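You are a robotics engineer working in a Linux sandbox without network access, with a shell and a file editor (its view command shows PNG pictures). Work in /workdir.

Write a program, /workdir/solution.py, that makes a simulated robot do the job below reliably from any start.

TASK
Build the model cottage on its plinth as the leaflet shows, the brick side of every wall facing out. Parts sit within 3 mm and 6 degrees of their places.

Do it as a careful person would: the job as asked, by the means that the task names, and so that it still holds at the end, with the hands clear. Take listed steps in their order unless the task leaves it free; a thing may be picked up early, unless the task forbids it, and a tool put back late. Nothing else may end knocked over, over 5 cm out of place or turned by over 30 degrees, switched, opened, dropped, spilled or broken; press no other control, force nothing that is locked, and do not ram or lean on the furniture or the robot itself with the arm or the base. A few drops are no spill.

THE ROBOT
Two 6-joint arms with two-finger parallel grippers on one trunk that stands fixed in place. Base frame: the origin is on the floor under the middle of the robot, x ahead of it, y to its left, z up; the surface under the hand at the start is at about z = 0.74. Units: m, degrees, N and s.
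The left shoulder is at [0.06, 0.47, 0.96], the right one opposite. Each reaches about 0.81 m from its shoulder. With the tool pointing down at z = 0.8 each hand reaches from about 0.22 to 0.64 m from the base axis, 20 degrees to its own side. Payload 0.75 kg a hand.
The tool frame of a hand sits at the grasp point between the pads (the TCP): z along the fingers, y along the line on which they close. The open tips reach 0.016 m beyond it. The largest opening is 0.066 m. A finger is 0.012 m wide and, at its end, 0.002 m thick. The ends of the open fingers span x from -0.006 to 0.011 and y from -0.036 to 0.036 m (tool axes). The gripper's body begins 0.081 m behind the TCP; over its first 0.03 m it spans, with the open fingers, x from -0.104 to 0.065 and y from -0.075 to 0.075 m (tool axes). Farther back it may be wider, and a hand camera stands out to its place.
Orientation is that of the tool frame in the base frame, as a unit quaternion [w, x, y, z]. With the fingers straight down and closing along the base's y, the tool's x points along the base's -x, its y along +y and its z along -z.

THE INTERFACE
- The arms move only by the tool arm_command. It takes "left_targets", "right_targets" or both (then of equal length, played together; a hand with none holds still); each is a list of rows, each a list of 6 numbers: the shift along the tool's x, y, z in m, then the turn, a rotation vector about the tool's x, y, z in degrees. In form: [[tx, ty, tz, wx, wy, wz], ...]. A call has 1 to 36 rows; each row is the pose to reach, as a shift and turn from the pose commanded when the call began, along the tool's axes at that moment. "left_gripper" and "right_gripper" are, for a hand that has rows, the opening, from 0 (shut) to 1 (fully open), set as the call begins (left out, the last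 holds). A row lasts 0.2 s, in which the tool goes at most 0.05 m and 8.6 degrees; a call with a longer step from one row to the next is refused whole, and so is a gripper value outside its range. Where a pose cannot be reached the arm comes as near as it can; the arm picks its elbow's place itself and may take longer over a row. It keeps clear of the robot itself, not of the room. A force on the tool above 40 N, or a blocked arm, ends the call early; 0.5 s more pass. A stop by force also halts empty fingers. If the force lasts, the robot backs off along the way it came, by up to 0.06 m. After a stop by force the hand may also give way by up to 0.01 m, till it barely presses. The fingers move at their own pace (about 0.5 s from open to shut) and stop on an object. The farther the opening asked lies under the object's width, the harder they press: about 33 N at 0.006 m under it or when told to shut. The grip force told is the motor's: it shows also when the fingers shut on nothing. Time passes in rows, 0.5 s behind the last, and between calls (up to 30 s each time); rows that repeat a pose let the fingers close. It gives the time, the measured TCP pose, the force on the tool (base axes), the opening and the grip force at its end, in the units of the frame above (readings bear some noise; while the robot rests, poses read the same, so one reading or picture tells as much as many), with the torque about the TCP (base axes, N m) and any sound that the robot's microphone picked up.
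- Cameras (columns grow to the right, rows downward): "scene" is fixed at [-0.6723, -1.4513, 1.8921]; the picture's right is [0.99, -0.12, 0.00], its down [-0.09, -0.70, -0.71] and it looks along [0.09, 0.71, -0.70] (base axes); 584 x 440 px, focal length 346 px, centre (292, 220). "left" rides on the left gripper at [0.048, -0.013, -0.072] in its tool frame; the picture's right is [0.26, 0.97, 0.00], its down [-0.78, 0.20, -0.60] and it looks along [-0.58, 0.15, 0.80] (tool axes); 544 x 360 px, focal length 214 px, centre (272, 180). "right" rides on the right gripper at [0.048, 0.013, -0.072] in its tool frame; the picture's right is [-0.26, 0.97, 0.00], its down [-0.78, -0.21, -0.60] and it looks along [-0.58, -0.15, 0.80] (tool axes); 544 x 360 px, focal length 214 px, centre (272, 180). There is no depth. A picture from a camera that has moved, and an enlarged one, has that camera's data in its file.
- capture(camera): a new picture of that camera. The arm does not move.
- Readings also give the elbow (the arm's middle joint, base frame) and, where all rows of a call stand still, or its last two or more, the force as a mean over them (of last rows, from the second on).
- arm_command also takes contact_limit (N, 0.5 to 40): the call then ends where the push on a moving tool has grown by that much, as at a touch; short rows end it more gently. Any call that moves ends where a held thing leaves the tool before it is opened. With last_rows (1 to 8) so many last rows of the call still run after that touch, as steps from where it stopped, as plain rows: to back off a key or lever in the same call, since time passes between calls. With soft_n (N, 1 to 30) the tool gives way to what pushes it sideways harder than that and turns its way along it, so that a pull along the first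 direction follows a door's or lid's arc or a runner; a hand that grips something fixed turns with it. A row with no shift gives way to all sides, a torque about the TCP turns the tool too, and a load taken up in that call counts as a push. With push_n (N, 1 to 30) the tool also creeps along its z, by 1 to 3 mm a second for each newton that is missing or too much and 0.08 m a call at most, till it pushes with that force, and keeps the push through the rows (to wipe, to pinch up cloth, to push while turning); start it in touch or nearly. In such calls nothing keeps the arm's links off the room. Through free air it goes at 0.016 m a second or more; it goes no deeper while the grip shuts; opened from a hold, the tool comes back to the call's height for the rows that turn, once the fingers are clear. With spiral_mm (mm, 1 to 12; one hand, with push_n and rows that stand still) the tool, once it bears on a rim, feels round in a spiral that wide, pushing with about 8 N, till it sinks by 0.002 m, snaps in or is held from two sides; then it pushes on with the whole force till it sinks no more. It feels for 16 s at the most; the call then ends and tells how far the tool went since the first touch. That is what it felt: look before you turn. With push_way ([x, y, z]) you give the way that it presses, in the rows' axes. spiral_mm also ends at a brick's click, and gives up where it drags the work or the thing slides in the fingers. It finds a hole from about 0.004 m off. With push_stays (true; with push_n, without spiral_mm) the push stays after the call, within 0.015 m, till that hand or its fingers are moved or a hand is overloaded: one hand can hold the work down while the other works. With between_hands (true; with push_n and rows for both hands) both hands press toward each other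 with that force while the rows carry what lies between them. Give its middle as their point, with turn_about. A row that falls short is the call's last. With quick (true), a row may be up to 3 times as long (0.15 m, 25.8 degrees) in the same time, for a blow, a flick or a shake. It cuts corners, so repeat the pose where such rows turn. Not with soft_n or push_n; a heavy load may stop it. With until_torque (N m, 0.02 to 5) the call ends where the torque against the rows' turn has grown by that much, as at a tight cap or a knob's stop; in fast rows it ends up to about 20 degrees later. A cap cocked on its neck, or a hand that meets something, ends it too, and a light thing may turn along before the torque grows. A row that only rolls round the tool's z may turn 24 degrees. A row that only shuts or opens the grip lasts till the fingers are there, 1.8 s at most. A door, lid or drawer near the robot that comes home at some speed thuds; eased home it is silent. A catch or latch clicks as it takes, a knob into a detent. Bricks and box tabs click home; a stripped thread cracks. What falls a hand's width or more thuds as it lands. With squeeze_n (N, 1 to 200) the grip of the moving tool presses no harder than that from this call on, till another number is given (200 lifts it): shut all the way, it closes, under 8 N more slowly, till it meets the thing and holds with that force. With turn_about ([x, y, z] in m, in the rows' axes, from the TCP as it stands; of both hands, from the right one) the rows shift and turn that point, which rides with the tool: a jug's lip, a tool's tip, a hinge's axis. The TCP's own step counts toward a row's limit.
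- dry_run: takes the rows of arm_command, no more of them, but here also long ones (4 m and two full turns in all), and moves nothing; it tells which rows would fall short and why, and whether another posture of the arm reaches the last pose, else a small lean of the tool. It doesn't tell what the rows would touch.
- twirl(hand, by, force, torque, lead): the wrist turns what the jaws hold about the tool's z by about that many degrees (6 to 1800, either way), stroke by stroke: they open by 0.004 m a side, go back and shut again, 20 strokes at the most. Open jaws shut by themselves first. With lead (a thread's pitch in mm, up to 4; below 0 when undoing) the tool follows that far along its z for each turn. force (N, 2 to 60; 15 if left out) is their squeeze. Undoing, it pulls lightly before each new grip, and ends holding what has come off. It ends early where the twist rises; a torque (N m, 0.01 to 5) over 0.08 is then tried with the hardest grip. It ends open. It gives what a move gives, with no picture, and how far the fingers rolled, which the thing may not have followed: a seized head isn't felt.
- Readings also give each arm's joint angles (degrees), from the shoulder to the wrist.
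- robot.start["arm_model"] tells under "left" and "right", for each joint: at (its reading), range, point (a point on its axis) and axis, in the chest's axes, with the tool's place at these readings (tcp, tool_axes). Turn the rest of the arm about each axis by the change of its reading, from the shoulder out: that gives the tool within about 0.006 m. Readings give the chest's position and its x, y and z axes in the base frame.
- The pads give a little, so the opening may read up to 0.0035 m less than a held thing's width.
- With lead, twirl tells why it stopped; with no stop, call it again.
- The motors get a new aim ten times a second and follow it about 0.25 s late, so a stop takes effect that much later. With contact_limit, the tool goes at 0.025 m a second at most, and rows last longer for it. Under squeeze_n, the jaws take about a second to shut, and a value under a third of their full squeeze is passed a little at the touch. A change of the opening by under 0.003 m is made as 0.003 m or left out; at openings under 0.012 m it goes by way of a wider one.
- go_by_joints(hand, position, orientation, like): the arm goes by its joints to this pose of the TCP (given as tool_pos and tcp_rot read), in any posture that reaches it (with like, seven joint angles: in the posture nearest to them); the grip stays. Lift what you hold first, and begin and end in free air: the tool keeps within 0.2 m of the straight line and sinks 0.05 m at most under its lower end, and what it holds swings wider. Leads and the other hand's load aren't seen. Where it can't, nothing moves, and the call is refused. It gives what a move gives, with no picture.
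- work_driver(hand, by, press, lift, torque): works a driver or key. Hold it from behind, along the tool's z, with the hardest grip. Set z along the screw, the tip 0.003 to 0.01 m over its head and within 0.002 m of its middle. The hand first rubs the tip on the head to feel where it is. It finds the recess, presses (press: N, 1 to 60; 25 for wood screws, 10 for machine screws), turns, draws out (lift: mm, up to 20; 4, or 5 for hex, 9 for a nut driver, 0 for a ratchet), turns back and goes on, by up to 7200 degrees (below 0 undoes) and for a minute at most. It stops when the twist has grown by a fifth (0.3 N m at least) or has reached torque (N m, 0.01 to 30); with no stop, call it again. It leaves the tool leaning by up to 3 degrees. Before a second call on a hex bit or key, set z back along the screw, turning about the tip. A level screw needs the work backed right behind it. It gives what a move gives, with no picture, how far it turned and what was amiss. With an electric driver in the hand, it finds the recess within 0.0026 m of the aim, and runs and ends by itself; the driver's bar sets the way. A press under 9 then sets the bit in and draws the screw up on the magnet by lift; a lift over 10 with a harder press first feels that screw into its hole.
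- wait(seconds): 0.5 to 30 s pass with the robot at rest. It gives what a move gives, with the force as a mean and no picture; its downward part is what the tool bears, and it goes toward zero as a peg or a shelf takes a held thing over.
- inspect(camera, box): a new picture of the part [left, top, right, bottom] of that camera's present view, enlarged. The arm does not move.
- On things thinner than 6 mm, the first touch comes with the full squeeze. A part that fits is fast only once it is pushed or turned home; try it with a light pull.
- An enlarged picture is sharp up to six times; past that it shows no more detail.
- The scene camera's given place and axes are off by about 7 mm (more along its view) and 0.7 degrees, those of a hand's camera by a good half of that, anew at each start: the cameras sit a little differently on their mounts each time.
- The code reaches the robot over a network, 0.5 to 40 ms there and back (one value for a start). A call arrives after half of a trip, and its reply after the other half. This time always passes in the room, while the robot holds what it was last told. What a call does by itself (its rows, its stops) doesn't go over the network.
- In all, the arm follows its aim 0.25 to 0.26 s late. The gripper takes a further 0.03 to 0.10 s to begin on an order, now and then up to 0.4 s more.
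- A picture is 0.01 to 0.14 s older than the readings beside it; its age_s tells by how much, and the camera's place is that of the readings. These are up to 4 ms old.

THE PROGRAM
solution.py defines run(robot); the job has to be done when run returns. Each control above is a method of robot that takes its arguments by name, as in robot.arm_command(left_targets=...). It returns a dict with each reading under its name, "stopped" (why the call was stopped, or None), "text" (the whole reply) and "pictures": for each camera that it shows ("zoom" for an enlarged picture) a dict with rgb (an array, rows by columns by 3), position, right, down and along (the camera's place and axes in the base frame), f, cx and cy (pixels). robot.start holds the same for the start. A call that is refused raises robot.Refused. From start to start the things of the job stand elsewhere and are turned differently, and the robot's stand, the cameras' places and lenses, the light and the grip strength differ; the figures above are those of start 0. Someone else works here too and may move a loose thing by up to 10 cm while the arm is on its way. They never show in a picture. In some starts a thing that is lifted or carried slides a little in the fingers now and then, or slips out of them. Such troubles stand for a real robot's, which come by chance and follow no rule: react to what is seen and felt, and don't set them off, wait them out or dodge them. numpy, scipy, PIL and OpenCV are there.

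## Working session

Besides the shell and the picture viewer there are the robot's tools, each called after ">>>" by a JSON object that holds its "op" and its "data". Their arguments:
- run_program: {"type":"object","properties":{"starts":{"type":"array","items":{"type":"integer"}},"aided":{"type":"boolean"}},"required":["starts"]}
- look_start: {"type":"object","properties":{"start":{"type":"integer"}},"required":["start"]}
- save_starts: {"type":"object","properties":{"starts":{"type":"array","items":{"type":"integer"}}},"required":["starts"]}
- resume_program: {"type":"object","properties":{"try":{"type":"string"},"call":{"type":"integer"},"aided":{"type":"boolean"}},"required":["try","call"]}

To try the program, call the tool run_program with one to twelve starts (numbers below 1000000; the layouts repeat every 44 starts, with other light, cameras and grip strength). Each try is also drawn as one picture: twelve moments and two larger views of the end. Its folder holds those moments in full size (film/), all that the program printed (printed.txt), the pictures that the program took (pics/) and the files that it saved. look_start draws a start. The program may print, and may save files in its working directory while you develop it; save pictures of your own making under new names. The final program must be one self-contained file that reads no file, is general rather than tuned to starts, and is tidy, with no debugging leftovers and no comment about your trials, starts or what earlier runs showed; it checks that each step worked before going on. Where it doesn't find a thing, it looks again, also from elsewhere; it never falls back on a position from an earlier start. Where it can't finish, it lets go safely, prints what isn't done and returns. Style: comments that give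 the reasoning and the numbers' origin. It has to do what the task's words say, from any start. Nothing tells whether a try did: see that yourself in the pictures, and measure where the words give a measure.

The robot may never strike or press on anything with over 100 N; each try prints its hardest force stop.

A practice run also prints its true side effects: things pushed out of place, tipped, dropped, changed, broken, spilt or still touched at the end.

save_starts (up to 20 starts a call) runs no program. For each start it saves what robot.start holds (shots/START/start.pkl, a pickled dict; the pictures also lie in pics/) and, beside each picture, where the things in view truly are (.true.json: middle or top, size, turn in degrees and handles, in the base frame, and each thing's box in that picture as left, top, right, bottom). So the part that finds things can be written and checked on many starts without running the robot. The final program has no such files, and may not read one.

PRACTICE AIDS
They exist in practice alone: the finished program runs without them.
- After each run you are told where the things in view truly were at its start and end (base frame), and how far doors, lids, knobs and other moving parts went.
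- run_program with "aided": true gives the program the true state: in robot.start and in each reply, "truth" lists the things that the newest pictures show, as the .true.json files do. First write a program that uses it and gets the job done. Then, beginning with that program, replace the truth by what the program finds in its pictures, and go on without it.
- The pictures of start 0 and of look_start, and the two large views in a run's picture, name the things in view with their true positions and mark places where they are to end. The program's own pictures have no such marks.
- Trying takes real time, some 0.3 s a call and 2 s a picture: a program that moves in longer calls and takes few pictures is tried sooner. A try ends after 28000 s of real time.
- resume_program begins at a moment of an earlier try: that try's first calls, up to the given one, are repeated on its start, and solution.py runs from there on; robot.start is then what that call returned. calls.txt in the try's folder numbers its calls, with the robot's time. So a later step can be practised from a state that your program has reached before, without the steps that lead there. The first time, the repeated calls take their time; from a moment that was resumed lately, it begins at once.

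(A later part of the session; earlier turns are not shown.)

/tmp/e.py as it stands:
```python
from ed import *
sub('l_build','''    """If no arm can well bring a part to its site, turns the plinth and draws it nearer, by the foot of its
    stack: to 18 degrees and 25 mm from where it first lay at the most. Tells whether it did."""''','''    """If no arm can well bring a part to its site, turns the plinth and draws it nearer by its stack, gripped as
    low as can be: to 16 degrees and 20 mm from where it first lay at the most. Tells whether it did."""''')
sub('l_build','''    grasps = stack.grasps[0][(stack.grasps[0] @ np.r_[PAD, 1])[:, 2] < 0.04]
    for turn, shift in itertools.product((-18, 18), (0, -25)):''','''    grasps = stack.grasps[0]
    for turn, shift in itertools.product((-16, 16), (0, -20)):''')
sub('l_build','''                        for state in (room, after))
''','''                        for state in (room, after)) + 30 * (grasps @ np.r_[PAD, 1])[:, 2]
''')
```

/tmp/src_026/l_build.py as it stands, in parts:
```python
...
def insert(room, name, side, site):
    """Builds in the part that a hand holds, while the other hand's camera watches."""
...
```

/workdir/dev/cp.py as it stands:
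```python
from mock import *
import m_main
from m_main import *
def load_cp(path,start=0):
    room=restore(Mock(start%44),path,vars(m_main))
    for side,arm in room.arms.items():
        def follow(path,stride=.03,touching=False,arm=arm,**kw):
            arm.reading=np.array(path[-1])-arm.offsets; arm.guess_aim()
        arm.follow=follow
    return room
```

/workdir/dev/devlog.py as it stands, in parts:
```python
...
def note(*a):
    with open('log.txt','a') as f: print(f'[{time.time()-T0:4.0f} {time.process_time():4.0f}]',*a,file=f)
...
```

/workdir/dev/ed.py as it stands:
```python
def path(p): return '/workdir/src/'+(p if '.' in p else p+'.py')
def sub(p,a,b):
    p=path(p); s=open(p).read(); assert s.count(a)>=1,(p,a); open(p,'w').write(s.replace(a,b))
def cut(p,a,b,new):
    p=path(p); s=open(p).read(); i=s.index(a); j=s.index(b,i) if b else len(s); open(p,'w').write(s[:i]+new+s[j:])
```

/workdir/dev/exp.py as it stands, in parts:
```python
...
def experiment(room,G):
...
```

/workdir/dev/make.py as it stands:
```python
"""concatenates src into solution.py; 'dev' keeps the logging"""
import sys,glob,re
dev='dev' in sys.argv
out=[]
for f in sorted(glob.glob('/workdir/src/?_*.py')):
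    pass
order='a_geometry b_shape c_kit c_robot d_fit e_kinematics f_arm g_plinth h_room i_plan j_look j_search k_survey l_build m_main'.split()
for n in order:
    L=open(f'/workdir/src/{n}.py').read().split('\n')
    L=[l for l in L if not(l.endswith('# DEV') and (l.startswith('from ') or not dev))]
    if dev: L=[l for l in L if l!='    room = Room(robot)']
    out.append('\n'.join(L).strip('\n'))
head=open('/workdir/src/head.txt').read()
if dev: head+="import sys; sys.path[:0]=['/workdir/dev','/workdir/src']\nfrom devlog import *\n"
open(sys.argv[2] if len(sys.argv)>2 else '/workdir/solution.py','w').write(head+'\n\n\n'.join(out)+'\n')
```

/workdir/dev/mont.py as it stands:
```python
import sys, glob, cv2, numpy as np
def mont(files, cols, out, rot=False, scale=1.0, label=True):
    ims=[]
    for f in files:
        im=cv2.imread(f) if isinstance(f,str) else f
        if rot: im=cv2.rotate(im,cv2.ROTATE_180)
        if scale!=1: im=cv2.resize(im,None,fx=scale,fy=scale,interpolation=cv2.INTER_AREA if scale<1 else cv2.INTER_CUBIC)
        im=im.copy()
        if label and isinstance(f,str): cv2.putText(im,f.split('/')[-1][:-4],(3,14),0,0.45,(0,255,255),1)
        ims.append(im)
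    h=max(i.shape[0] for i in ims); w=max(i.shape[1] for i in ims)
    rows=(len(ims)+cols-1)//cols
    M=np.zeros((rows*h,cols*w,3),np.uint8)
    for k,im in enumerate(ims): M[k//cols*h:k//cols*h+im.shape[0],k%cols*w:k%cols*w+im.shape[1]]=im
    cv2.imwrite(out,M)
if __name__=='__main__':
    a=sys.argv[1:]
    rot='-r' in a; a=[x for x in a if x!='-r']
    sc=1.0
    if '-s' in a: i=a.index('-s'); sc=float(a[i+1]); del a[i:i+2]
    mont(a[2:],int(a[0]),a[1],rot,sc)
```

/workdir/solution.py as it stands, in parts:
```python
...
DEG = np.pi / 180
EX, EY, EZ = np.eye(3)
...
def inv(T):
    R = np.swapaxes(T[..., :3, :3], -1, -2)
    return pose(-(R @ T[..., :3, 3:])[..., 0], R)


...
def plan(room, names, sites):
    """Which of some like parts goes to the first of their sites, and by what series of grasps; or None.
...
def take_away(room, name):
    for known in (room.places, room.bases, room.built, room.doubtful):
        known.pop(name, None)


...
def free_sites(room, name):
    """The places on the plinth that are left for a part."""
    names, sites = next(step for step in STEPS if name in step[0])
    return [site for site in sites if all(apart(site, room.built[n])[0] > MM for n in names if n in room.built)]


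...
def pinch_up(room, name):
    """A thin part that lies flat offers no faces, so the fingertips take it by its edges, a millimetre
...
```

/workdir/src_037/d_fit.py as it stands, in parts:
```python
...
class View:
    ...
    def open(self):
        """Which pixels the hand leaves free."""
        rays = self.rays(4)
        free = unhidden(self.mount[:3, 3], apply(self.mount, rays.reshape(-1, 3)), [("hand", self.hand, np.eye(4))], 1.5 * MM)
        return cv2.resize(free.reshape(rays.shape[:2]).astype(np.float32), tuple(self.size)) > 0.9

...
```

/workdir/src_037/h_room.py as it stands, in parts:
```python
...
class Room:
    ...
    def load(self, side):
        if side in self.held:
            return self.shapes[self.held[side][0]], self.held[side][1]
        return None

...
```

```bash
cd /workdir; python - <<'E'
import sys; sys.path.insert(0,'/workdir/dev')
from ed import sub,cut
sub('m_main','inward, tilts = -np.sign(T[2, 1]) * EY, np.arange(-45, 46, 15) * DEG','inward, tilts = EY if T[2, 1] < 0 else -EY, np.arange(-45, 46, 15) * DEG')
sub('m_main','''            if os.path.exists("/workdir/dev/exp.on"): __import__("exp").experiment(room, globals())  # DEV
''','')
E
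cat > dev/w3.py <<'E'
from cp import *
for path,start,name in (('042_start476/cp/146.pkl',476,'doorway wall'),('043_start521/cp/156.pkl',521,'door'),('041_start433/cp/190.pkl',433,'first gable')):
    room=load_cp('/workdir/runs/'+path,start); got=[]
    m_main.pick=lambda room,name,side,grasp,width: (got.append((side,width)),take_away(room,name),room.held.update({side:(name,inv(grasp))}),setattr(room.arms[side],'width',width-.001))
    m_main.remeasure_grip=lambda *a:None
    print(name,plan(room,[name],free_sites(room,name)),pinch_up(room,name),got)
    if got: print([s for s,_ in plan(room,[name],free_sites(room,name))[1]])
E
cd dev; OMP_NUM_THREADS=1 python w3.py; cd ..; python dev/make.py; python dev/lint.py | tail -15; grep -c "DEV\|note(" solution.py; wc solution.py; cp solution.py dev/sol_clean_047.py; rm -rf src_047; cp -r src src_047
```

```text
doorway wall None True [('right', 0.0223)]
['right', 'left']
door None True [('right', 0.032)]
['right', 'left', 'right']
first gable None False []
2183     views, trial = [], room.imagined()
2185         put(trial, name, T)
2186         views += gather(trial, skin(trial, name, count=60)[0], 3, surround(trial, name, 0.025), views)
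2309             trial = room.imagined()
2310             put(trial, base, shifted(T, -EZ * SHAPES[base].solids[0].corners[:, 2].max()))
2312                 put(trial, name, trial.places[base] @ riders[name], base)
2313             fit = measure(trial, views, base, spread((0.05, 0.05, 2), (5, 5, 0.2)), [*riders] + ["plinth"] * (base != "plinth"))
2316                 room.__dict__.update(trial.__dict__)
2340     trial = room.imagined()
2341     put(trial, "leaflet", guesses[0])
2342     views = gather(trial, apply(guesses[0], SHAPES["leaflet"].edges[::3, 0] + (0, -0.01, 0.01)), 3, surround(trial, "leaflet", 0.07))
2343     fit = recognise(trial, views, "leaflet", spread((0.5, 0.3, 2), (12, 8, 1)), BASES, guesses)
2868     print("Not built in: " + ", ".join(missing) + "." if missing else "The cottage is built.")
2870         print("Not seen to sit right: " + ", ".join(room.doubtful) + ".")
2883             print(f"Trouble: {trouble}.")
0
  2887  19827 151591 solution.py
```

>>> {"op": "run_program", "data": {"starts": [1013,1016,1018,1020,1022,1023,1024,1026]}}

```text
start 1013: the program ran to its end; ended at 2195 s after 709 calls; force stops 0; side effects: none; picture: runs/047_start1013/film.png
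truly, at the start (base frame, m): cottage plinth middle [0.411, -0.049, 0.753], turned -94.0 degrees; corner pier middle [0.26, 0.055, 0.752], turned 162.0 degrees; corner pier middle [0.353, 0.081, 0.771], turned 86.0 degrees; corner pier middle [0.446, 0.15, 0.794], turned -90.0 degrees; corner pier middle [0.553, 0.053, 0.752], turned -1.0 degrees; doorway wall middle [0.295, 0.283, 0.786], turned -90.0 degrees; weathered wall middle [0.36, 0.283, 0.786], turned -90.0 degrees; gable wall middle [0.435, 0.283, 0.81], turned -90.0 degrees; gable wall middle [0.51, 0.283, 0.81], turned -90.0 degrees; model door middle [0.338, -0.229, 0.79], turned -91.0 degrees; chimney stack middle [0.336, -0.399, 0.839], turned -91.0 degrees; model lamp post middle [0.337, -0.294, 0.799], turned -91.0 degrees; slate roof middle [0.482, -0.295, 0.784], turned -91.0 degrees; chimney pot middle [0.409, -0.415, 0.76], turned -91.0 degrees; wall parts board middle [0.41, 0.235, 0.755], turned -90.0 degrees; roof parts board middle [0.422, -0.315, 0.753], turned -91.0 degrees
truly, at the end (base frame, m): cottage plinth middle [0.411, -0.049, 0.753], turned -94.0 degrees; corner pier middle [0.379, -0.112, 0.794], turned -4.0 degrees; corner pier middle [0.479, 0.011, 0.794], turned 176.0 degrees; corner pier middle [0.39, 0.018, 0.794], turned -94.0 degrees; corner pier middle [0.469, -0.118, 0.794], turned 86.0 degrees; doorway wall middle [0.385, -0.047, 0.802], turned -95.0 degrees; weathered wall middle [0.474, -0.054, 0.802], turned 86.0 degrees; gable wall middle [0.434, 0.015, 0.826], turned 176.0 degrees; gable wall middle [0.423, -0.115, 0.826], turned -4.0 degrees; model door middle [0.394, -0.025, 0.79], turned -93.0 degrees; chimney stack middle [0.427, -0.08, 0.84], turned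 -93.0 degrees; model lamp post middle [0.337, -0.131, 0.799], turned -95.0 degrees; slate roof middle [0.429, -0.05, 0.866], turned -95.0 degrees; chimney pot middle [0.395, -0.35, 0.76], turned -95.0 degrees; folded t-shirt middle [0.42, -0.613, 0.771], turned -89.0 degrees; folded t-shirt middle [0.428, -0.608, 0.75], turned -91.0 degrees
Trouble: the pot is not where it was.
Trouble: no arm can both take the pot and build it in.
Trouble: no arm can both take the pot and build it in.
Trouble: no arm can both take the pot and build it in.
Trouble: no arm can both take the pot and build it in.
Trouble: no arm can both take the pot and build it in.
Not built in: pot.

start 1016: the program ran to its end; ended at 1853 s after 601 calls; force stops 0; side effects: none; picture: runs/047_start1016/film.png
truly, at the start (base frame, m): cottage plinth middle [0.445, 0.006, 0.753], turned -95.0 degrees; corner pier middle [0.286, 0.097, 0.752], turned -18.0 degrees; corner pier middle [0.374, 0.2, 0.794], turned -90.0 degrees; corner pier middle [0.419, 0.138, 0.77], turned -19.0 degrees; corner pier middle [0.577, 0.186, 0.783], turned 134.0 degrees; doorway wall middle [0.295, 0.333, 0.786], turned -90.0 degrees; weathered wall middle [0.36, 0.333, 0.786], turned -90.0 degrees; gable wall middle [0.435, 0.333, 0.81], turned -90.0 degrees; gable wall middle [0.51, 0.333, 0.81], turned -90.0 degrees; model door middle [0.322, -0.176, 0.79], turned -90.0 degrees; chimney stack middle [0.322, -0.346, 0.839], turned -90.0 degrees; model lamp post middle [0.322, -0.241, 0.799], turned -90.0 degrees; slate roof middle [0.467, -0.241, 0.784], turned -90.0 degrees; chimney pot middle [0.395, -0.361, 0.76], turned -90.0 degrees; wall parts board middle [0.41, 0.285, 0.755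], turned -90.0 degrees; roof parts board middle [0.407, -0.261, 0.753], turned -90.0 degrees
truly, at the end (base frame, m): cottage plinth middle [0.445, 0.006, 0.753], turned -95.0 degrees; corner pier middle [0.412, -0.056, 0.794], turned -5.0 degrees; corner pier middle [0.424, 0.073, 0.794], turned -95.0 degrees; corner pier middle [0.502, -0.064, 0.794], turned 86.0 degrees; corner pier middle [0.514, 0.066, 0.794], turned 174.0 degrees; doorway wall middle [0.418, 0.009, 0.802], turned -95.0 degrees; weathered wall middle [0.508, 0.001, 0.802], turned 85.0 degrees; gable wall middle [0.468, 0.07, 0.826], turned 175.0 degrees; gable wall middle [0.456, -0.06, 0.826], turned -5.0 degrees; model door middle [0.428, 0.029, 0.79], turned -95.0 degrees; chimney stack middle [0.46, -0.025, 0.84], turned -95.0 degrees; model lamp post middle [0.369, -0.075, 0.799], turned -95.0 degrees; slate roof middle [0.462, 0.005, 0.866], turned -95.0 degrees; chimney pot middle [0.461, -0.026, 0.931], turned -94.0 degrees; folded t-shirt middle [0.42, -0.563, 0.771], turned -89.0 degrees; folded t-shirt middle [0.428, -0.558, 0.75], turned -91.0 degrees
Trouble: the weathered wall does not sit right.
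The cottage is built.

start 1018: the program ran to its end; ended at 4952 s after 1373 calls; force stops 0; side effects: none; picture: runs/047_start1018/film.png
truly, at the start (base frame, m): cottage plinth middle [0.542, -0.107, 0.753], turned -91.0 degrees; corner pier middle [0.357, 0.051, 0.783], turned 134.0 degrees; corner pier middle [0.435, -0.008, 0.752], turned -8.0 degrees; corner pier middle [0.523, 0.042, 0.783], turned 117.0 degrees; corner pier middle [0.571, 0.021, 0.767], turned -18.0 degrees; doorway wall middle [0.395, 0.233, 0.786], turned -90.0 degrees; weathered wall middle [0.46, 0.233, 0.786], turned -90.0 degrees; gable wall middle [0.535, 0.233, 0.81], turned -90.0 degrees; gable wall middle [0.61, 0.233, 0.81], turned -90.0 degrees; model door middle [0.425, -0.27, 0.79], turned -90.0 degrees; chimney stack middle [0.425, -0.44, 0.839], turned -90.0 degrees; model lamp post middle [0.425, -0.335, 0.799], turned -90.0 degrees; slate roof middle [0.57, -0.335, 0.784], turned -90.0 degrees; chimney pot middle [0.498, -0.455, 0.76], turned -90.0 degrees; roof parts board middle [0.51, -0.355, 0.753], turned -90.0 degrees; wall parts board middle [0.51, 0.185, 0.755], turned -90.0 degrees
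truly, at the end (base frame, m): cottage plinth middle [0.542, -0.107, 0.753], turned -90.0 degrees; corner pier middle [0.605, -0.173, 0.794], turned 90.0 degrees; corner pier middle [0.606, -0.042, 0.795], turned 180.0 degrees; corner pier middle [0.515, -0.173, 0.794], turned 0.0 degrees; corner pier middle [0.515, -0.042, 0.794], turned -90.0 degrees; doorway wall middle [0.515, -0.107, 0.802], turned -91.0 degrees; weathered wall middle [0.606, -0.107, 0.802], turned 90.0 degrees; gable wall middle [0.56, -0.043, 0.826], turned 180.0 degrees; gable wall middle [0.559, -0.173, 0.826], turned 0.0 degrees; chimney stack middle [0.56, -0.137, 0.84], turned -89.0 degrees; model lamp post middle [0.474, -0.195, 0.799], turned -90.0 degrees; slate roof middle [0.56, -0.107, 0.866], turned -90.0 degrees; chimney pot middle [0.558, -0.434, 0.76], turned -92.0 degrees
Trouble: the left hand met something on its way to the second gable.
Trouble: the pot is not where it was.
Trouble: the pot is not found.
Trouble: no place to look from.
Trouble: the pot is not found.
Trouble: the pot is not found.
Trouble: the pot is not found.
Not built in: pot.

start 1020: the program ran to its end; ended at 1281 s after 485 calls; force stops 0; side effects: none; picture: runs/047_start1020/film.png
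truly, at the start (base frame, m): cottage plinth middle [0.429, 0.005, 0.753], turned -94.0 degrees; corner pier middle [0.302, 0.2, 0.794], turned -90.0 degrees; corner pier middle [0.349, 0.142, 0.783], turned -59.0 degrees; corner pier middle [0.446, 0.2, 0.794], turned -90.0 degrees; corner pier middle [0.579, 0.16, 0.783], turned 49.0 degrees; doorway wall middle [0.295, 0.333, 0.786], turned -90.0 degrees; weathered wall middle [0.36, 0.333, 0.786], turned -90.0 degrees; gable wall middle [0.435, 0.333, 0.81], turned -90.0 degrees; gable wall middle [0.51, 0.333, 0.81], turned -90.0 degrees; model door middle [0.325, -0.17, 0.79], turned -90.0 degrees; chimney stack middle [0.325, -0.34, 0.839], turned -90.0 degrees; model lamp post middle [0.325, -0.235, 0.799], turned -90.0 degrees; slate roof middle [0.47, -0.235, 0.784], turned -90.0 degrees; chimney pot middle [0.398, -0.355, 0.76], turned -90.0 degrees; wall parts board middle [0.41, 0.285, 0.755], turned -90.0 degrees; roof parts board middle [0.41, -0.255, 0.753], turned -90.0 degrees
truly, at the end (base frame, m): cottage plinth middle [0.429, 0.005, 0.753], turned -94.0 degrees; corner pier middle [0.406, 0.071, 0.794], turned -93.0 degrees; corner pier middle [0.496, 0.065, 0.794], turned 175.0 degrees; corner pier middle [0.398, -0.058, 0.794], turned -4.0 degrees; corner pier middle [0.487, -0.064, 0.794], turned 86.0 degrees; doorway wall middle [0.403, 0.007, 0.802], turned -94.0 degrees; weathered wall middle [0.491, 0.0, 0.802], turned 86.0 degrees; gable wall middle [0.451, 0.068, 0.826], turned 176.0 degrees; gable wall middle [0.442, -0.061, 0.826], turned -4.0 degrees; chimney stack middle [0.444, -0.027, 0.84], turned -93.0 degrees; model lamp post middle [0.355, -0.079, 0.799], turned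 -94.0 degrees; slate roof middle [0.447, 0.004, 0.866], turned -94.0 degrees; chimney pot middle [0.445, -0.027, 0.931], turned -93.0 degrees; folded t-shirt middle [0.42, -0.563, 0.771], turned -89.0 degrees; folded t-shirt middle [0.428, -0.558, 0.75], turned -91.0 degrees; wall parts board middle [0.41, 0.285, 0.755], turned -90.0 degrees
The cottage is built.

start 1022: the program ran to its end; ended at 1418 s after 499 calls; force stops 0; side effects: none; picture: runs/047_start1022/film.png
truly, at the start (base frame, m): cottage plinth middle [0.444, -0.042, 0.753], turned -98.0 degrees; corner pier middle [0.352, 0.15, 0.794], turned -90.0 degrees; corner pier middle [0.485, 0.081, 0.771], turned -176.0 degrees; corner pier middle [0.496, 0.15, 0.794], turned -90.0 degrees; corner pier middle [0.597, 0.096, 0.783], turned -95.0 degrees; doorway wall middle [0.345, 0.283, 0.786], turned -90.0 degrees; weathered wall middle [0.41, 0.283, 0.786], turned -90.0 degrees; gable wall middle [0.485, 0.283, 0.81], turned -90.0 degrees; gable wall middle [0.56, 0.283, 0.81], turned -90.0 degrees; model door middle [0.375, -0.22, 0.79], turned -90.0 degrees; chimney stack middle [0.375, -0.39, 0.839], turned -90.0 degrees; model lamp post middle [0.375, -0.285, 0.799], turned -90.0 degrees; slate roof middle [0.52, -0.285, 0.784], turned -90.0 degrees; chimney pot middle [0.448, -0.405, 0.76], turned -90.0 degrees; roof parts board middle [0.46, -0.305, 0.753], turned -90.0 degrees; wall parts board middle [0.46, 0.235, 0.755], turned -90.0 degrees
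truly, at the end (base frame, m): cottage plinth middle [0.444, -0.042, 0.753], turned -98.0 degrees; corner pier middle [0.408, -0.102, 0.794], turned -8.0 degrees; corner pier middle [0.497, -0.116, 0.794], turned 82.0 degrees; corner pier middle [0.427, 0.026, 0.794], turned -98.0 degrees; corner pier middle [0.516, 0.013, 0.794], turned 172.0 degrees; doorway wall middle [0.417, -0.038, 0.802], turned -98.0 degrees; weathered wall middle [0.507, -0.05, 0.802], turned 82.0 degrees; gable wall middle [0.472, 0.019, 0.826], turned 172.0 degrees; gable wall middle [0.452, -0.109, 0.826], turned -9.0 degrees; model door middle [0.428, -0.018, 0.79], turned -99.0 degrees; chimney stack middle [0.457, -0.074, 0.84], turned -98.0 degrees; model lamp post middle [0.364, -0.12, 0.799], turned -98.0 degrees; slate roof middle [0.462, -0.044, 0.866], turned -99.0 degrees; chimney pot middle [0.457, -0.075, 0.931], turned -99.0 degrees; folded t-shirt middle [0.47, -0.613, 0.771], turned -89.0 degrees; folded t-shirt middle [0.478, -0.608, 0.75], turned -91.0 degrees
The cottage is built.

start 1023: the program ran to its end; ended at 1351 s after 477 calls; force stops 0; side effects: none; picture: runs/047_start1023/film.png
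truly, at the start (base frame, m): cottage plinth middle [0.441, 0.015, 0.753], turned -100.0 degrees; corner pier middle [0.306, 0.153, 0.791], turned -86.0 degrees; corner pier middle [0.375, 0.192, 0.794], turned -89.0 degrees; corner pier middle [0.447, 0.194, 0.794], turned -89.0 degrees; corner pier middle [0.519, 0.196, 0.794], turned -89.0 degrees; doorway wall middle [0.293, 0.323, 0.786], turned -89.0 degrees; weathered wall middle [0.358, 0.325, 0.786], turned -89.0 degrees; gable wall middle [0.433, 0.327, 0.81], turned -89.0 degrees; gable wall middle [0.508, 0.328, 0.81], turned -89.0 degrees; model door middle [0.337, -0.171, 0.79], turned -90.0 degrees; chimney stack middle [0.337, -0.341, 0.839], turned -90.0 degrees; model lamp post middle [0.337, -0.236, 0.799], turned -90.0 degrees; slate roof middle [0.482, -0.236, 0.784], turned -90.0 degrees; chimney pot middle [0.41, -0.356, 0.76], turned -90.0 degrees; roof parts board middle [0.422, -0.256, 0.753], turned -90.0 degrees; wall parts board middle [0.409, 0.278, 0.755], turned -89.0 degrees
truly, at the end (base frame, m): cottage plinth middle [0.441, 0.015, 0.753], turned -100.0 degrees; corner pier middle [0.515, 0.068, 0.794], turned 169.0 degrees; corner pier middle [0.492, -0.06, 0.794], turned 80.0 degrees; corner pier middle [0.403, -0.044, 0.794], turned -11.0 degrees; corner pier middle [0.427, 0.084, 0.794], turned -100.0 degrees; doorway wall middle [0.416, 0.021, 0.802], turned -100.0 degrees; weathered wall middle [0.503, 0.004, 0.802], turned 80.0 degrees; gable wall middle [0.471, 0.076, 0.826], turned 169.0 degrees; gable wall middle [0.448, -0.051, 0.826], turned -11.0 degrees; model door middle [0.427, 0.04, 0.79], turned -101.0 degrees; chimney stack middle [0.453, -0.017, 0.84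], turned -100.0 degrees; model lamp post middle [0.358, -0.059, 0.799], turned -101.0 degrees; slate roof middle [0.459, 0.012, 0.866], turned -100.0 degrees; chimney pot middle [0.454, -0.018, 0.931], turned -71.0 degrees; folded t-shirt middle [0.42, -0.563, 0.771], turned -89.0 degrees; folded t-shirt middle [0.428, -0.558, 0.75], turned -91.0 degrees
The cottage is built.

start 1024: the program ran to its end; ended at 1594 s after 574 calls; force stops 0; side effects: none; picture: runs/047_start1024/film.png
truly, at the start (base frame, m): cottage plinth middle [0.548, 0.056, 0.753], turned -87.0 degrees; corner pier middle [0.372, 0.148, 0.752], turned -23.0 degrees; corner pier middle [0.474, 0.25, 0.794], turned -90.0 degrees; corner pier middle [0.468, 0.173, 0.771], turned 179.0 degrees; corner pier middle [0.676, 0.315, 0.783], turned 96.0 degrees; doorway wall middle [0.395, 0.383, 0.786], turned -90.0 degrees; weathered wall middle [0.46, 0.383, 0.786], turned -90.0 degrees; gable wall middle [0.535, 0.383, 0.81], turned -90.0 degrees; gable wall middle [0.61, 0.383, 0.81], turned -90.0 degrees; model door middle [0.42, -0.118, 0.79], turned -94.0 degrees; chimney stack middle [0.407, -0.287, 0.839], turned -94.0 degrees; model lamp post middle [0.415, -0.182, 0.799], turned -94.0 degrees; slate roof middle [0.56, -0.193, 0.784], turned -94.0 degrees; chimney pot middle [0.479, -0.308, 0.76], turned -94.0 degrees; wall parts board middle [0.51, 0.335, 0.755], turned -90.0 degrees; roof parts board middle [0.498, -0.209, 0.753], turned -94.0 degrees
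truly, at the end (base frame, m): cottage plinth middle [0.533, 0.056, 0.753], turned -97.0 degrees; corner pier middle [0.588, -0.016, 0.794], turned 83.0 degrees; corner pier middle [0.514, 0.123, 0.794], turned -97.0 degrees; corner pier middle [0.603, 0.113, 0.794], turned 173.0 degrees; corner pier middle [0.499, -0.006, 0.794], turned -6.0 degrees; doorway wall middle [0.506, 0.058, 0.802], turned -97.0 degrees; weathered wall middle [0.596, 0.049, 0.802], turned 83.0 degrees; gable wall middle [0.559, 0.118, 0.826], turned 173.0 degrees; gable wall middle [0.543, -0.011, 0.826], turned -7.0 degrees; model door middle [0.517, 0.08, 0.79], turned -96.0 degrees; chimney stack middle [0.548, 0.024, 0.84], turned 173.0 degrees; model lamp post middle [0.455, -0.024, 0.799], turned -98.0 degrees; slate roof middle [0.551, 0.053, 0.866], turned -97.0 degrees; chimney pot middle [0.548, 0.025, 0.931], turned 23.0 degrees; folded t-shirt middle [0.52, -0.513, 0.771], turned -89.0 degrees; folded t-shirt middle [0.528, -0.508, 0.75], turned -91.0 degrees
The cottage is built.

start 1026: the program ran to its end; ended at 1577 s after 526 calls; force stops 0; side effects: none; picture: runs/047_start1026/film.png
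truly, at the start (base frame, m): cottage plinth middle [0.417, -0.048, 0.753], turned -97.0 degrees; corner pier middle [0.302, 0.15, 0.794], turned -90.0 degrees; corner pier middle [0.388, 0.087, 0.77], turned 83.0 degrees; corner pier middle [0.446, 0.15, 0.794], turned -90.0 degrees; corner pier middle [0.537, 0.191, 0.791], turned -94.0 degrees; doorway wall middle [0.295, 0.283, 0.786], turned -90.0 degrees; weathered wall middle [0.36, 0.283, 0.786], turned -90.0 degrees; gable wall middle [0.435, 0.283, 0.81], turned -90.0 degrees; gable wall middle [0.51, 0.283, 0.81], turned -90.0 degrees; model door middle [0.337, -0.234, 0.79], turned -87.0 degrees; chimney stack middle [0.347, -0.403, 0.839], turned -87.0 degrees; model lamp post middle [0.34, -0.298, 0.799], turned -87.0 degrees; slate roof middle [0.485, -0.29, 0.784], turned -87.0 degrees; chimney pot middle [0.42, -0.414, 0.76], turned -87.0 degrees; roof parts board middle [0.426, -0.313, 0.753], turned -87.0 degrees; wall parts board middle [0.41, 0.235, 0.755], turned -90.0 degrees
truly, at the end (base frame, m): cottage plinth middle [0.417, -0.048, 0.753], turned -97.0 degrees; corner pier middle [0.382, -0.109, 0.794], turned -7.0 degrees; corner pier middle [0.472, -0.12, 0.794], turned 83.0 degrees; corner pier middle [0.488, 0.008, 0.794], turned 173.0 degrees; corner pier middle [0.399, 0.02, 0.794], turned -97.0 degrees; doorway wall middle [0.391, -0.045, 0.802], turned -97.0 degrees; weathered wall middle [0.48, -0.056, 0.802], turned 82.0 degrees; gable wall middle [0.444, 0.014, 0.826], turned 172.0 degrees; gable wall middle [0.428, -0.115, 0.826], turned -7.0 degrees; chimney stack middle [0.431, -0.08, 0.84], turned -97.0 degrees; model lamp post middle [0.338, -0.126, 0.799], turned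 -97.0 degrees; slate roof middle [0.436, -0.051, 0.866], turned -97.0 degrees; chimney pot middle [0.431, -0.08, 0.931], turned -97.0 degrees; folded t-shirt middle [0.42, -0.613, 0.771], turned -89.0 degrees; folded t-shirt middle [0.428, -0.608, 0.75], turned -91.0 degrees; roof parts board middle [0.426, -0.313, 0.753], turned -87.0 degrees
The cottage is built.
```

```bash
cd /workdir; for r in 1013 1018; do ls runs/047_start$r/pics/*.png | wc -l; done; python - <<'E'
import sys,glob,json; sys.path.insert(0,'/workdir/dev')
import numpy as np
from mont import mont
for run,pot in (('1013',(.395,-.35,.76)),('1018',(.558,-.434,.76))):
    F=sorted(glob.glob(f'/workdir/runs/047_start{run}/pics/*.png'),key=lambda f:int(f.split('/')[-1].split('_')[0]))
    out=[]
    for i,f in enumerate(F):
        p=json.load(open(f[:-4]+'.json')); d=np.array(pot)-p['position']; z=d@p['along']
        u,v=p['f']*(d@p['right'])/z+p['cx'],p['f']*(d@p['down'])/z+p['cy']
        if i>70 and z>0 and 0<u<544 and 0<v<360: out.append((i,int(p['f']/z*.024)))
    print(run,len(F),out)
E
```

```text
223
468
1013 223 [(72, 10), (76, 22), (80, 32), (90, 14), (93, 15), (95, 21), (102, 22), (103, 17), (110, 16), (114, 16), (116, 20), (119, 15), (122, 16), (128, 24), (129, 13), (131, 13), (132, 14), (133, 14), (134, 14), (135, 16), (138, 26), (140, 32), (142, 17), (148, 8), (150, 19), (151, 26), (152, 26), (153, 27), (154, 67), (155, 70), (156, 56), (157, 31), (158, 23), (159, 21), (160, 21), (161, 26), (162, 20), (163, 23), (164, 25), (165, 25), (166, 12), (168, 18), (169, 19), (170, 12), (171, 16), (173, 29), (175, 20), (176, 17), (178, 18), (179, 11), (183, 22), (184, 26), (185, 25), (186, 31), (187, 17), (189, 17), (195, 21), (196, 24), (197, 25), (198, 27), (199, 16), (201, 20), (205, 11), (207,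 26), (208, 26), (209, 23), (210, 24), (211, 18), (212, 21), (219, 22), (220, 26), (221, 31), (222, 24)]
1018 468 [(71, 12), (83, 24), (86, 18), (87, 12), (90, 32), (92, 23), (94, 27), (100, 10), (106, 14), (108, 10), (113, 23), (115, 23), (124, 18), (131, 9), (135, 14), (136, 16), (137, 20), (139, 19), (141, 19), (144, 17), (151, 20), (152, 23), (153, 26), (154, 20), (163, 16), (164, 23), (169, 12), (170, 15), (172, 18), (173, 15), (174, 22), (175, 28), (176, 20), (186, 21), (192, 25), (194, 14), (203, 30), (204, 28), (206, 36), (208, 15), (211, 18), (216, 20), (217, 29), (218, 26), (219, 24), (220, 56), (221, 68), (222, 26), (223, 21), (224, 23), (225, 21), (226, 29), (227, 20), (228, 24), (229, 23), (230, 11), (231, 12), (233, 11), (234, 17), (235, 21), (241, 18), (242, 13), (246, 9), (260, 12), (262, 16), (263, 17), (264, 17), (266, 14), (267, 18), (268, 17), (269, 13), (270, 15), (271, 16), (272, 21), (273, 16), (276, 12), (280, 21), (281, 24), (282, 25), (283, 21), (284, 23), (285, 19), (286, 21), (287, 17), (293, 11), (295, 20), (296, 24), (297, 24), (298, 25), (299, 25), (300, 23), (301, 22), (302, 19), (303, 21), (304, 21), (305, 19), (306, 27), (307, 21), (308, 22), (309, 8), (310, 12), (312, 15), (313, 21), (318, 12), (320, 20), (321, 20), (322, 7), (332, 14), (333, 15), (334, 17), (335, 11), (336, 17), (337, 15), (338, 16), (339, 17), (340, 16), (341, 14), (342, 16), (347, 11), (350, 29), (351, 28), (352, 18), (353, 19), (354, 22), (355, 21), (356, 22), (357, 23), (358, 22), (359, 25), (360, 23), (361, 26), (362, 30), (365, 18), (366, 19), (367, 13), (372, 16), (382, 10), (386, 6), (389, 32), (398, 14), (399, 17), (400, 11), (401, 14), (402, 15), (403, 15), (404, 13), (405, 17), (406, 14), (407, 17), (408, 16), (415, 23), (416, 23), (417, 23), (418, 22), (419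, 25), (420, 24), (421, 23), (422, 23), (423, 29), (424, 21), (425, 21), (426, 23), (428, 12), (429, 6), (430, 14), (431, 18), (434, 17), (435, 16), (436, 12), (443, 8), (456, 15), (457, 15), (458, 15), (459, 16), (460, 14), (461, 21), (462, 13), (463, 15), (464, 14), (465, 19), (467, 33)]
```

```bash
cd /workdir; cat > dev/w4.py <<'E'
"""rebuilds the calibration and the views of a clean run from its pictures"""
import sys,glob,json,time
sys.path.insert(0,'/workdir/dev')
from w1 import *
def files(run): return sorted(glob.glob(f'/workdir/runs/{run}/pics/*.png'),key=lambda f:int(f.split('/')[-1].split('_')[0]))
def load(f):
    p=json.load(open(f[:-4]+'.json')); p['rgb']=np.array(Image.open(f).convert('RGB')); return p
if __name__=='__main__':
    F=files('047_start1013'); G=files('047_start1018'); print(F[:4])
    mont([F[i] for i in (148,150,151,152,153,154,155,156)]+[G[i] for i in (216,217,218,219,220,221,222,223)],4,'/tmp/a.jpg',scale=.8)
E
cd dev; python w4.py; cat e.py | head -5; sed -n 45,71p ../src/e_kinematics.py; cat world.py | head -60
```

```text
['/workdir/runs/047_start1013/pics/000_scene.png', '/workdir/runs/047_start1013/pics/000_left.png', '/workdir/runs/047_start1013/pics/000_right.png', '/workdir/runs/047_start1013/pics/006_zoom.png']
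from ed import *
sub('c_kit','((EX, 7.3), (-EX, 7.3), (down, 5.35), (-down, 5.35))','((EX, 8), (-EX, 8), (down, 6.05), (-down, 6.05))')
sub('c_kit','p, way = middle - side * half, np.cross','p, way = middle - side * (half - (0.3 if moss else 1.05)), np.cross')
    return np.c_[axes, cross(axes, tool[:3, 3] - points)].T


def inverse(side, T):
    """Joint angles (elbow up, wrist bent forward) for tool poses; NaN where out of reach."""
    wrist = T[..., :3, 3] - HAND * T[..., :3, 2] - SHOULDER[side]
    out, up = np.hypot(wrist[..., 0], wrist[..., 1]), wrist[..., 2]
    span, link = np.hypot(out, up), np.hypot(ELBOW_OFFSET, UPPER_ARM)
    kink = np.arctan2(ELBOW_OFFSET, UPPER_ARM)
    with np.errstate(invalid="ignore"):
        bend = np.arccos((span ** 2 - link ** 2 - FOREARM ** 2) / (2 * link * FOREARM))
    lift = np.arctan2(out, up) - np.arctan2(FOREARM * np.sin(bend), link + FOREARM * np.cos(bend))
    q0, q1, q2 = np.arctan2(wrist[..., 1], wrist[..., 0]), lift - kink, bend + kink
    M = np.swapaxes(about(2, q0) @ about(1, q1 + q2), -1, -2) @ T[..., :3, :3]
    return np.stack([q0, q1, q2, np.arctan2(M[..., 1, 2], M[..., 0, 2]),
                     np.arccos(np.clip(M[..., 2, 2], -1, 1)), np.arctan2(M[..., 2, 1], -M[..., 2, 0])], -1)


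def read_joints(side, reply):
    """The motors' angles. They are told to 0.1 degree only; the places of the elbow and the
    tool, told to 0.1 mm, sharpen them."""
    q = np.delete(reply[side + "_joint angles"], 2) * DEG * JOINT_SIGN[side]
    tool, axes, points = chain(side, q)
    elbow = cross(axes, points[2] - points).T * (np.arange(6) < 2)
    A = np.r_[np.eye(6) / (0.03 * DEG), np.r_[joint_jacobian(side, q)[3:], elbow] / (0.1 * MM)]
    miss = np.r_[reply[side + "_tool_pos"] - tool[:3, 3], reply[side + "_elbow"] - points[2]]
    return q + np.linalg.lstsq(A, np.r_[np.zeros(6), miss / (0.1 * MM)], rcond=None)[0]
"""true poses of the things from the saved starts (development only)"""
from util import *
from h_room import *
import truth
NAMES={'cottage plinth':'plinth','doorway wall':'doorway wall','weathered wall':'weathered wall','model door':'door','chimney stack':'stack','model lamp post':'lamp post','slate roof':'roof','chimney pot':'pot','wall parts board':'wall board','roof parts board':'roof board','corner pier':'pier','gable wall':'gable'}
def true_pose(kind,t):
    R=rot(EZ*t['yaw']*DEG); sh=SHAPES[kind]
    if t['tilt']>3: R=R@rot(EY*t['tilt']*DEG)
    return pose(np.array(t['centre'])-R@sh.middle,R)
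def true_places(i):
    P={};S={}
    for n,ts in truth.things(i%44).items():
        if n not in NAMES: continue
        k=NAMES[n]
        for j,t in enumerate(sorted(ts,key=lambda t:t['centre'][0])):
            name=k if k not in('pier','gable') else f'pier {j+1}' if k=='pier' else ('first gable','second gable')[j]
            P[name]=true_pose(k,t); S[name]=SHAPES[k]
    for n,xy,z in (('pot',(.099,-.013),.008),('lamp post',(-.021,-.085),.026)):
        if n not in P: P[n]=P['roof board']@pose([*xy,z]); S[n]=SHAPES[n]
    m=(P['wall board'][:3,3]+P['roof board'][:3,3])/2
    m[2]=TABLE; P['outskirts']=pose(m); S['outskirts']=OUTSKIRTS; P['leaflet']=pose(m)@upright(.198,0,0,-90*DEG); S['leaflet']=SHAPES['leaflet']
    return P,S
def wire(o,bodies,gain=.7,col=(0,255,0)):
    V=View(o,'c',np.eye(4),np.eye(4),None); im=(255*(o['rgb'][:,:,::-1]/255.)**gain).astype(np.uint8).copy()
    for n,sh,T in bodies:
        for s in sh.solids:
            on=np.abs(s.corners@s.planes[:,:3].T+s.planes[:,3])<1e-6; px,d=V.project(o['cam'],apply(T,s.corners))
            for a,b in zip(*np.nonzero(np.triu(on@on.T.astype(int)>=2,1))):
                if min(d[a],d[b])>.02: cv2.line(im,tuple((px[a]*16).astype(int)),tuple((px[b]*16).astype(int)),col,1,cv2.LINE_AA,4)
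    return cv2.rotate(im,cv2.ROTATE_180)
```

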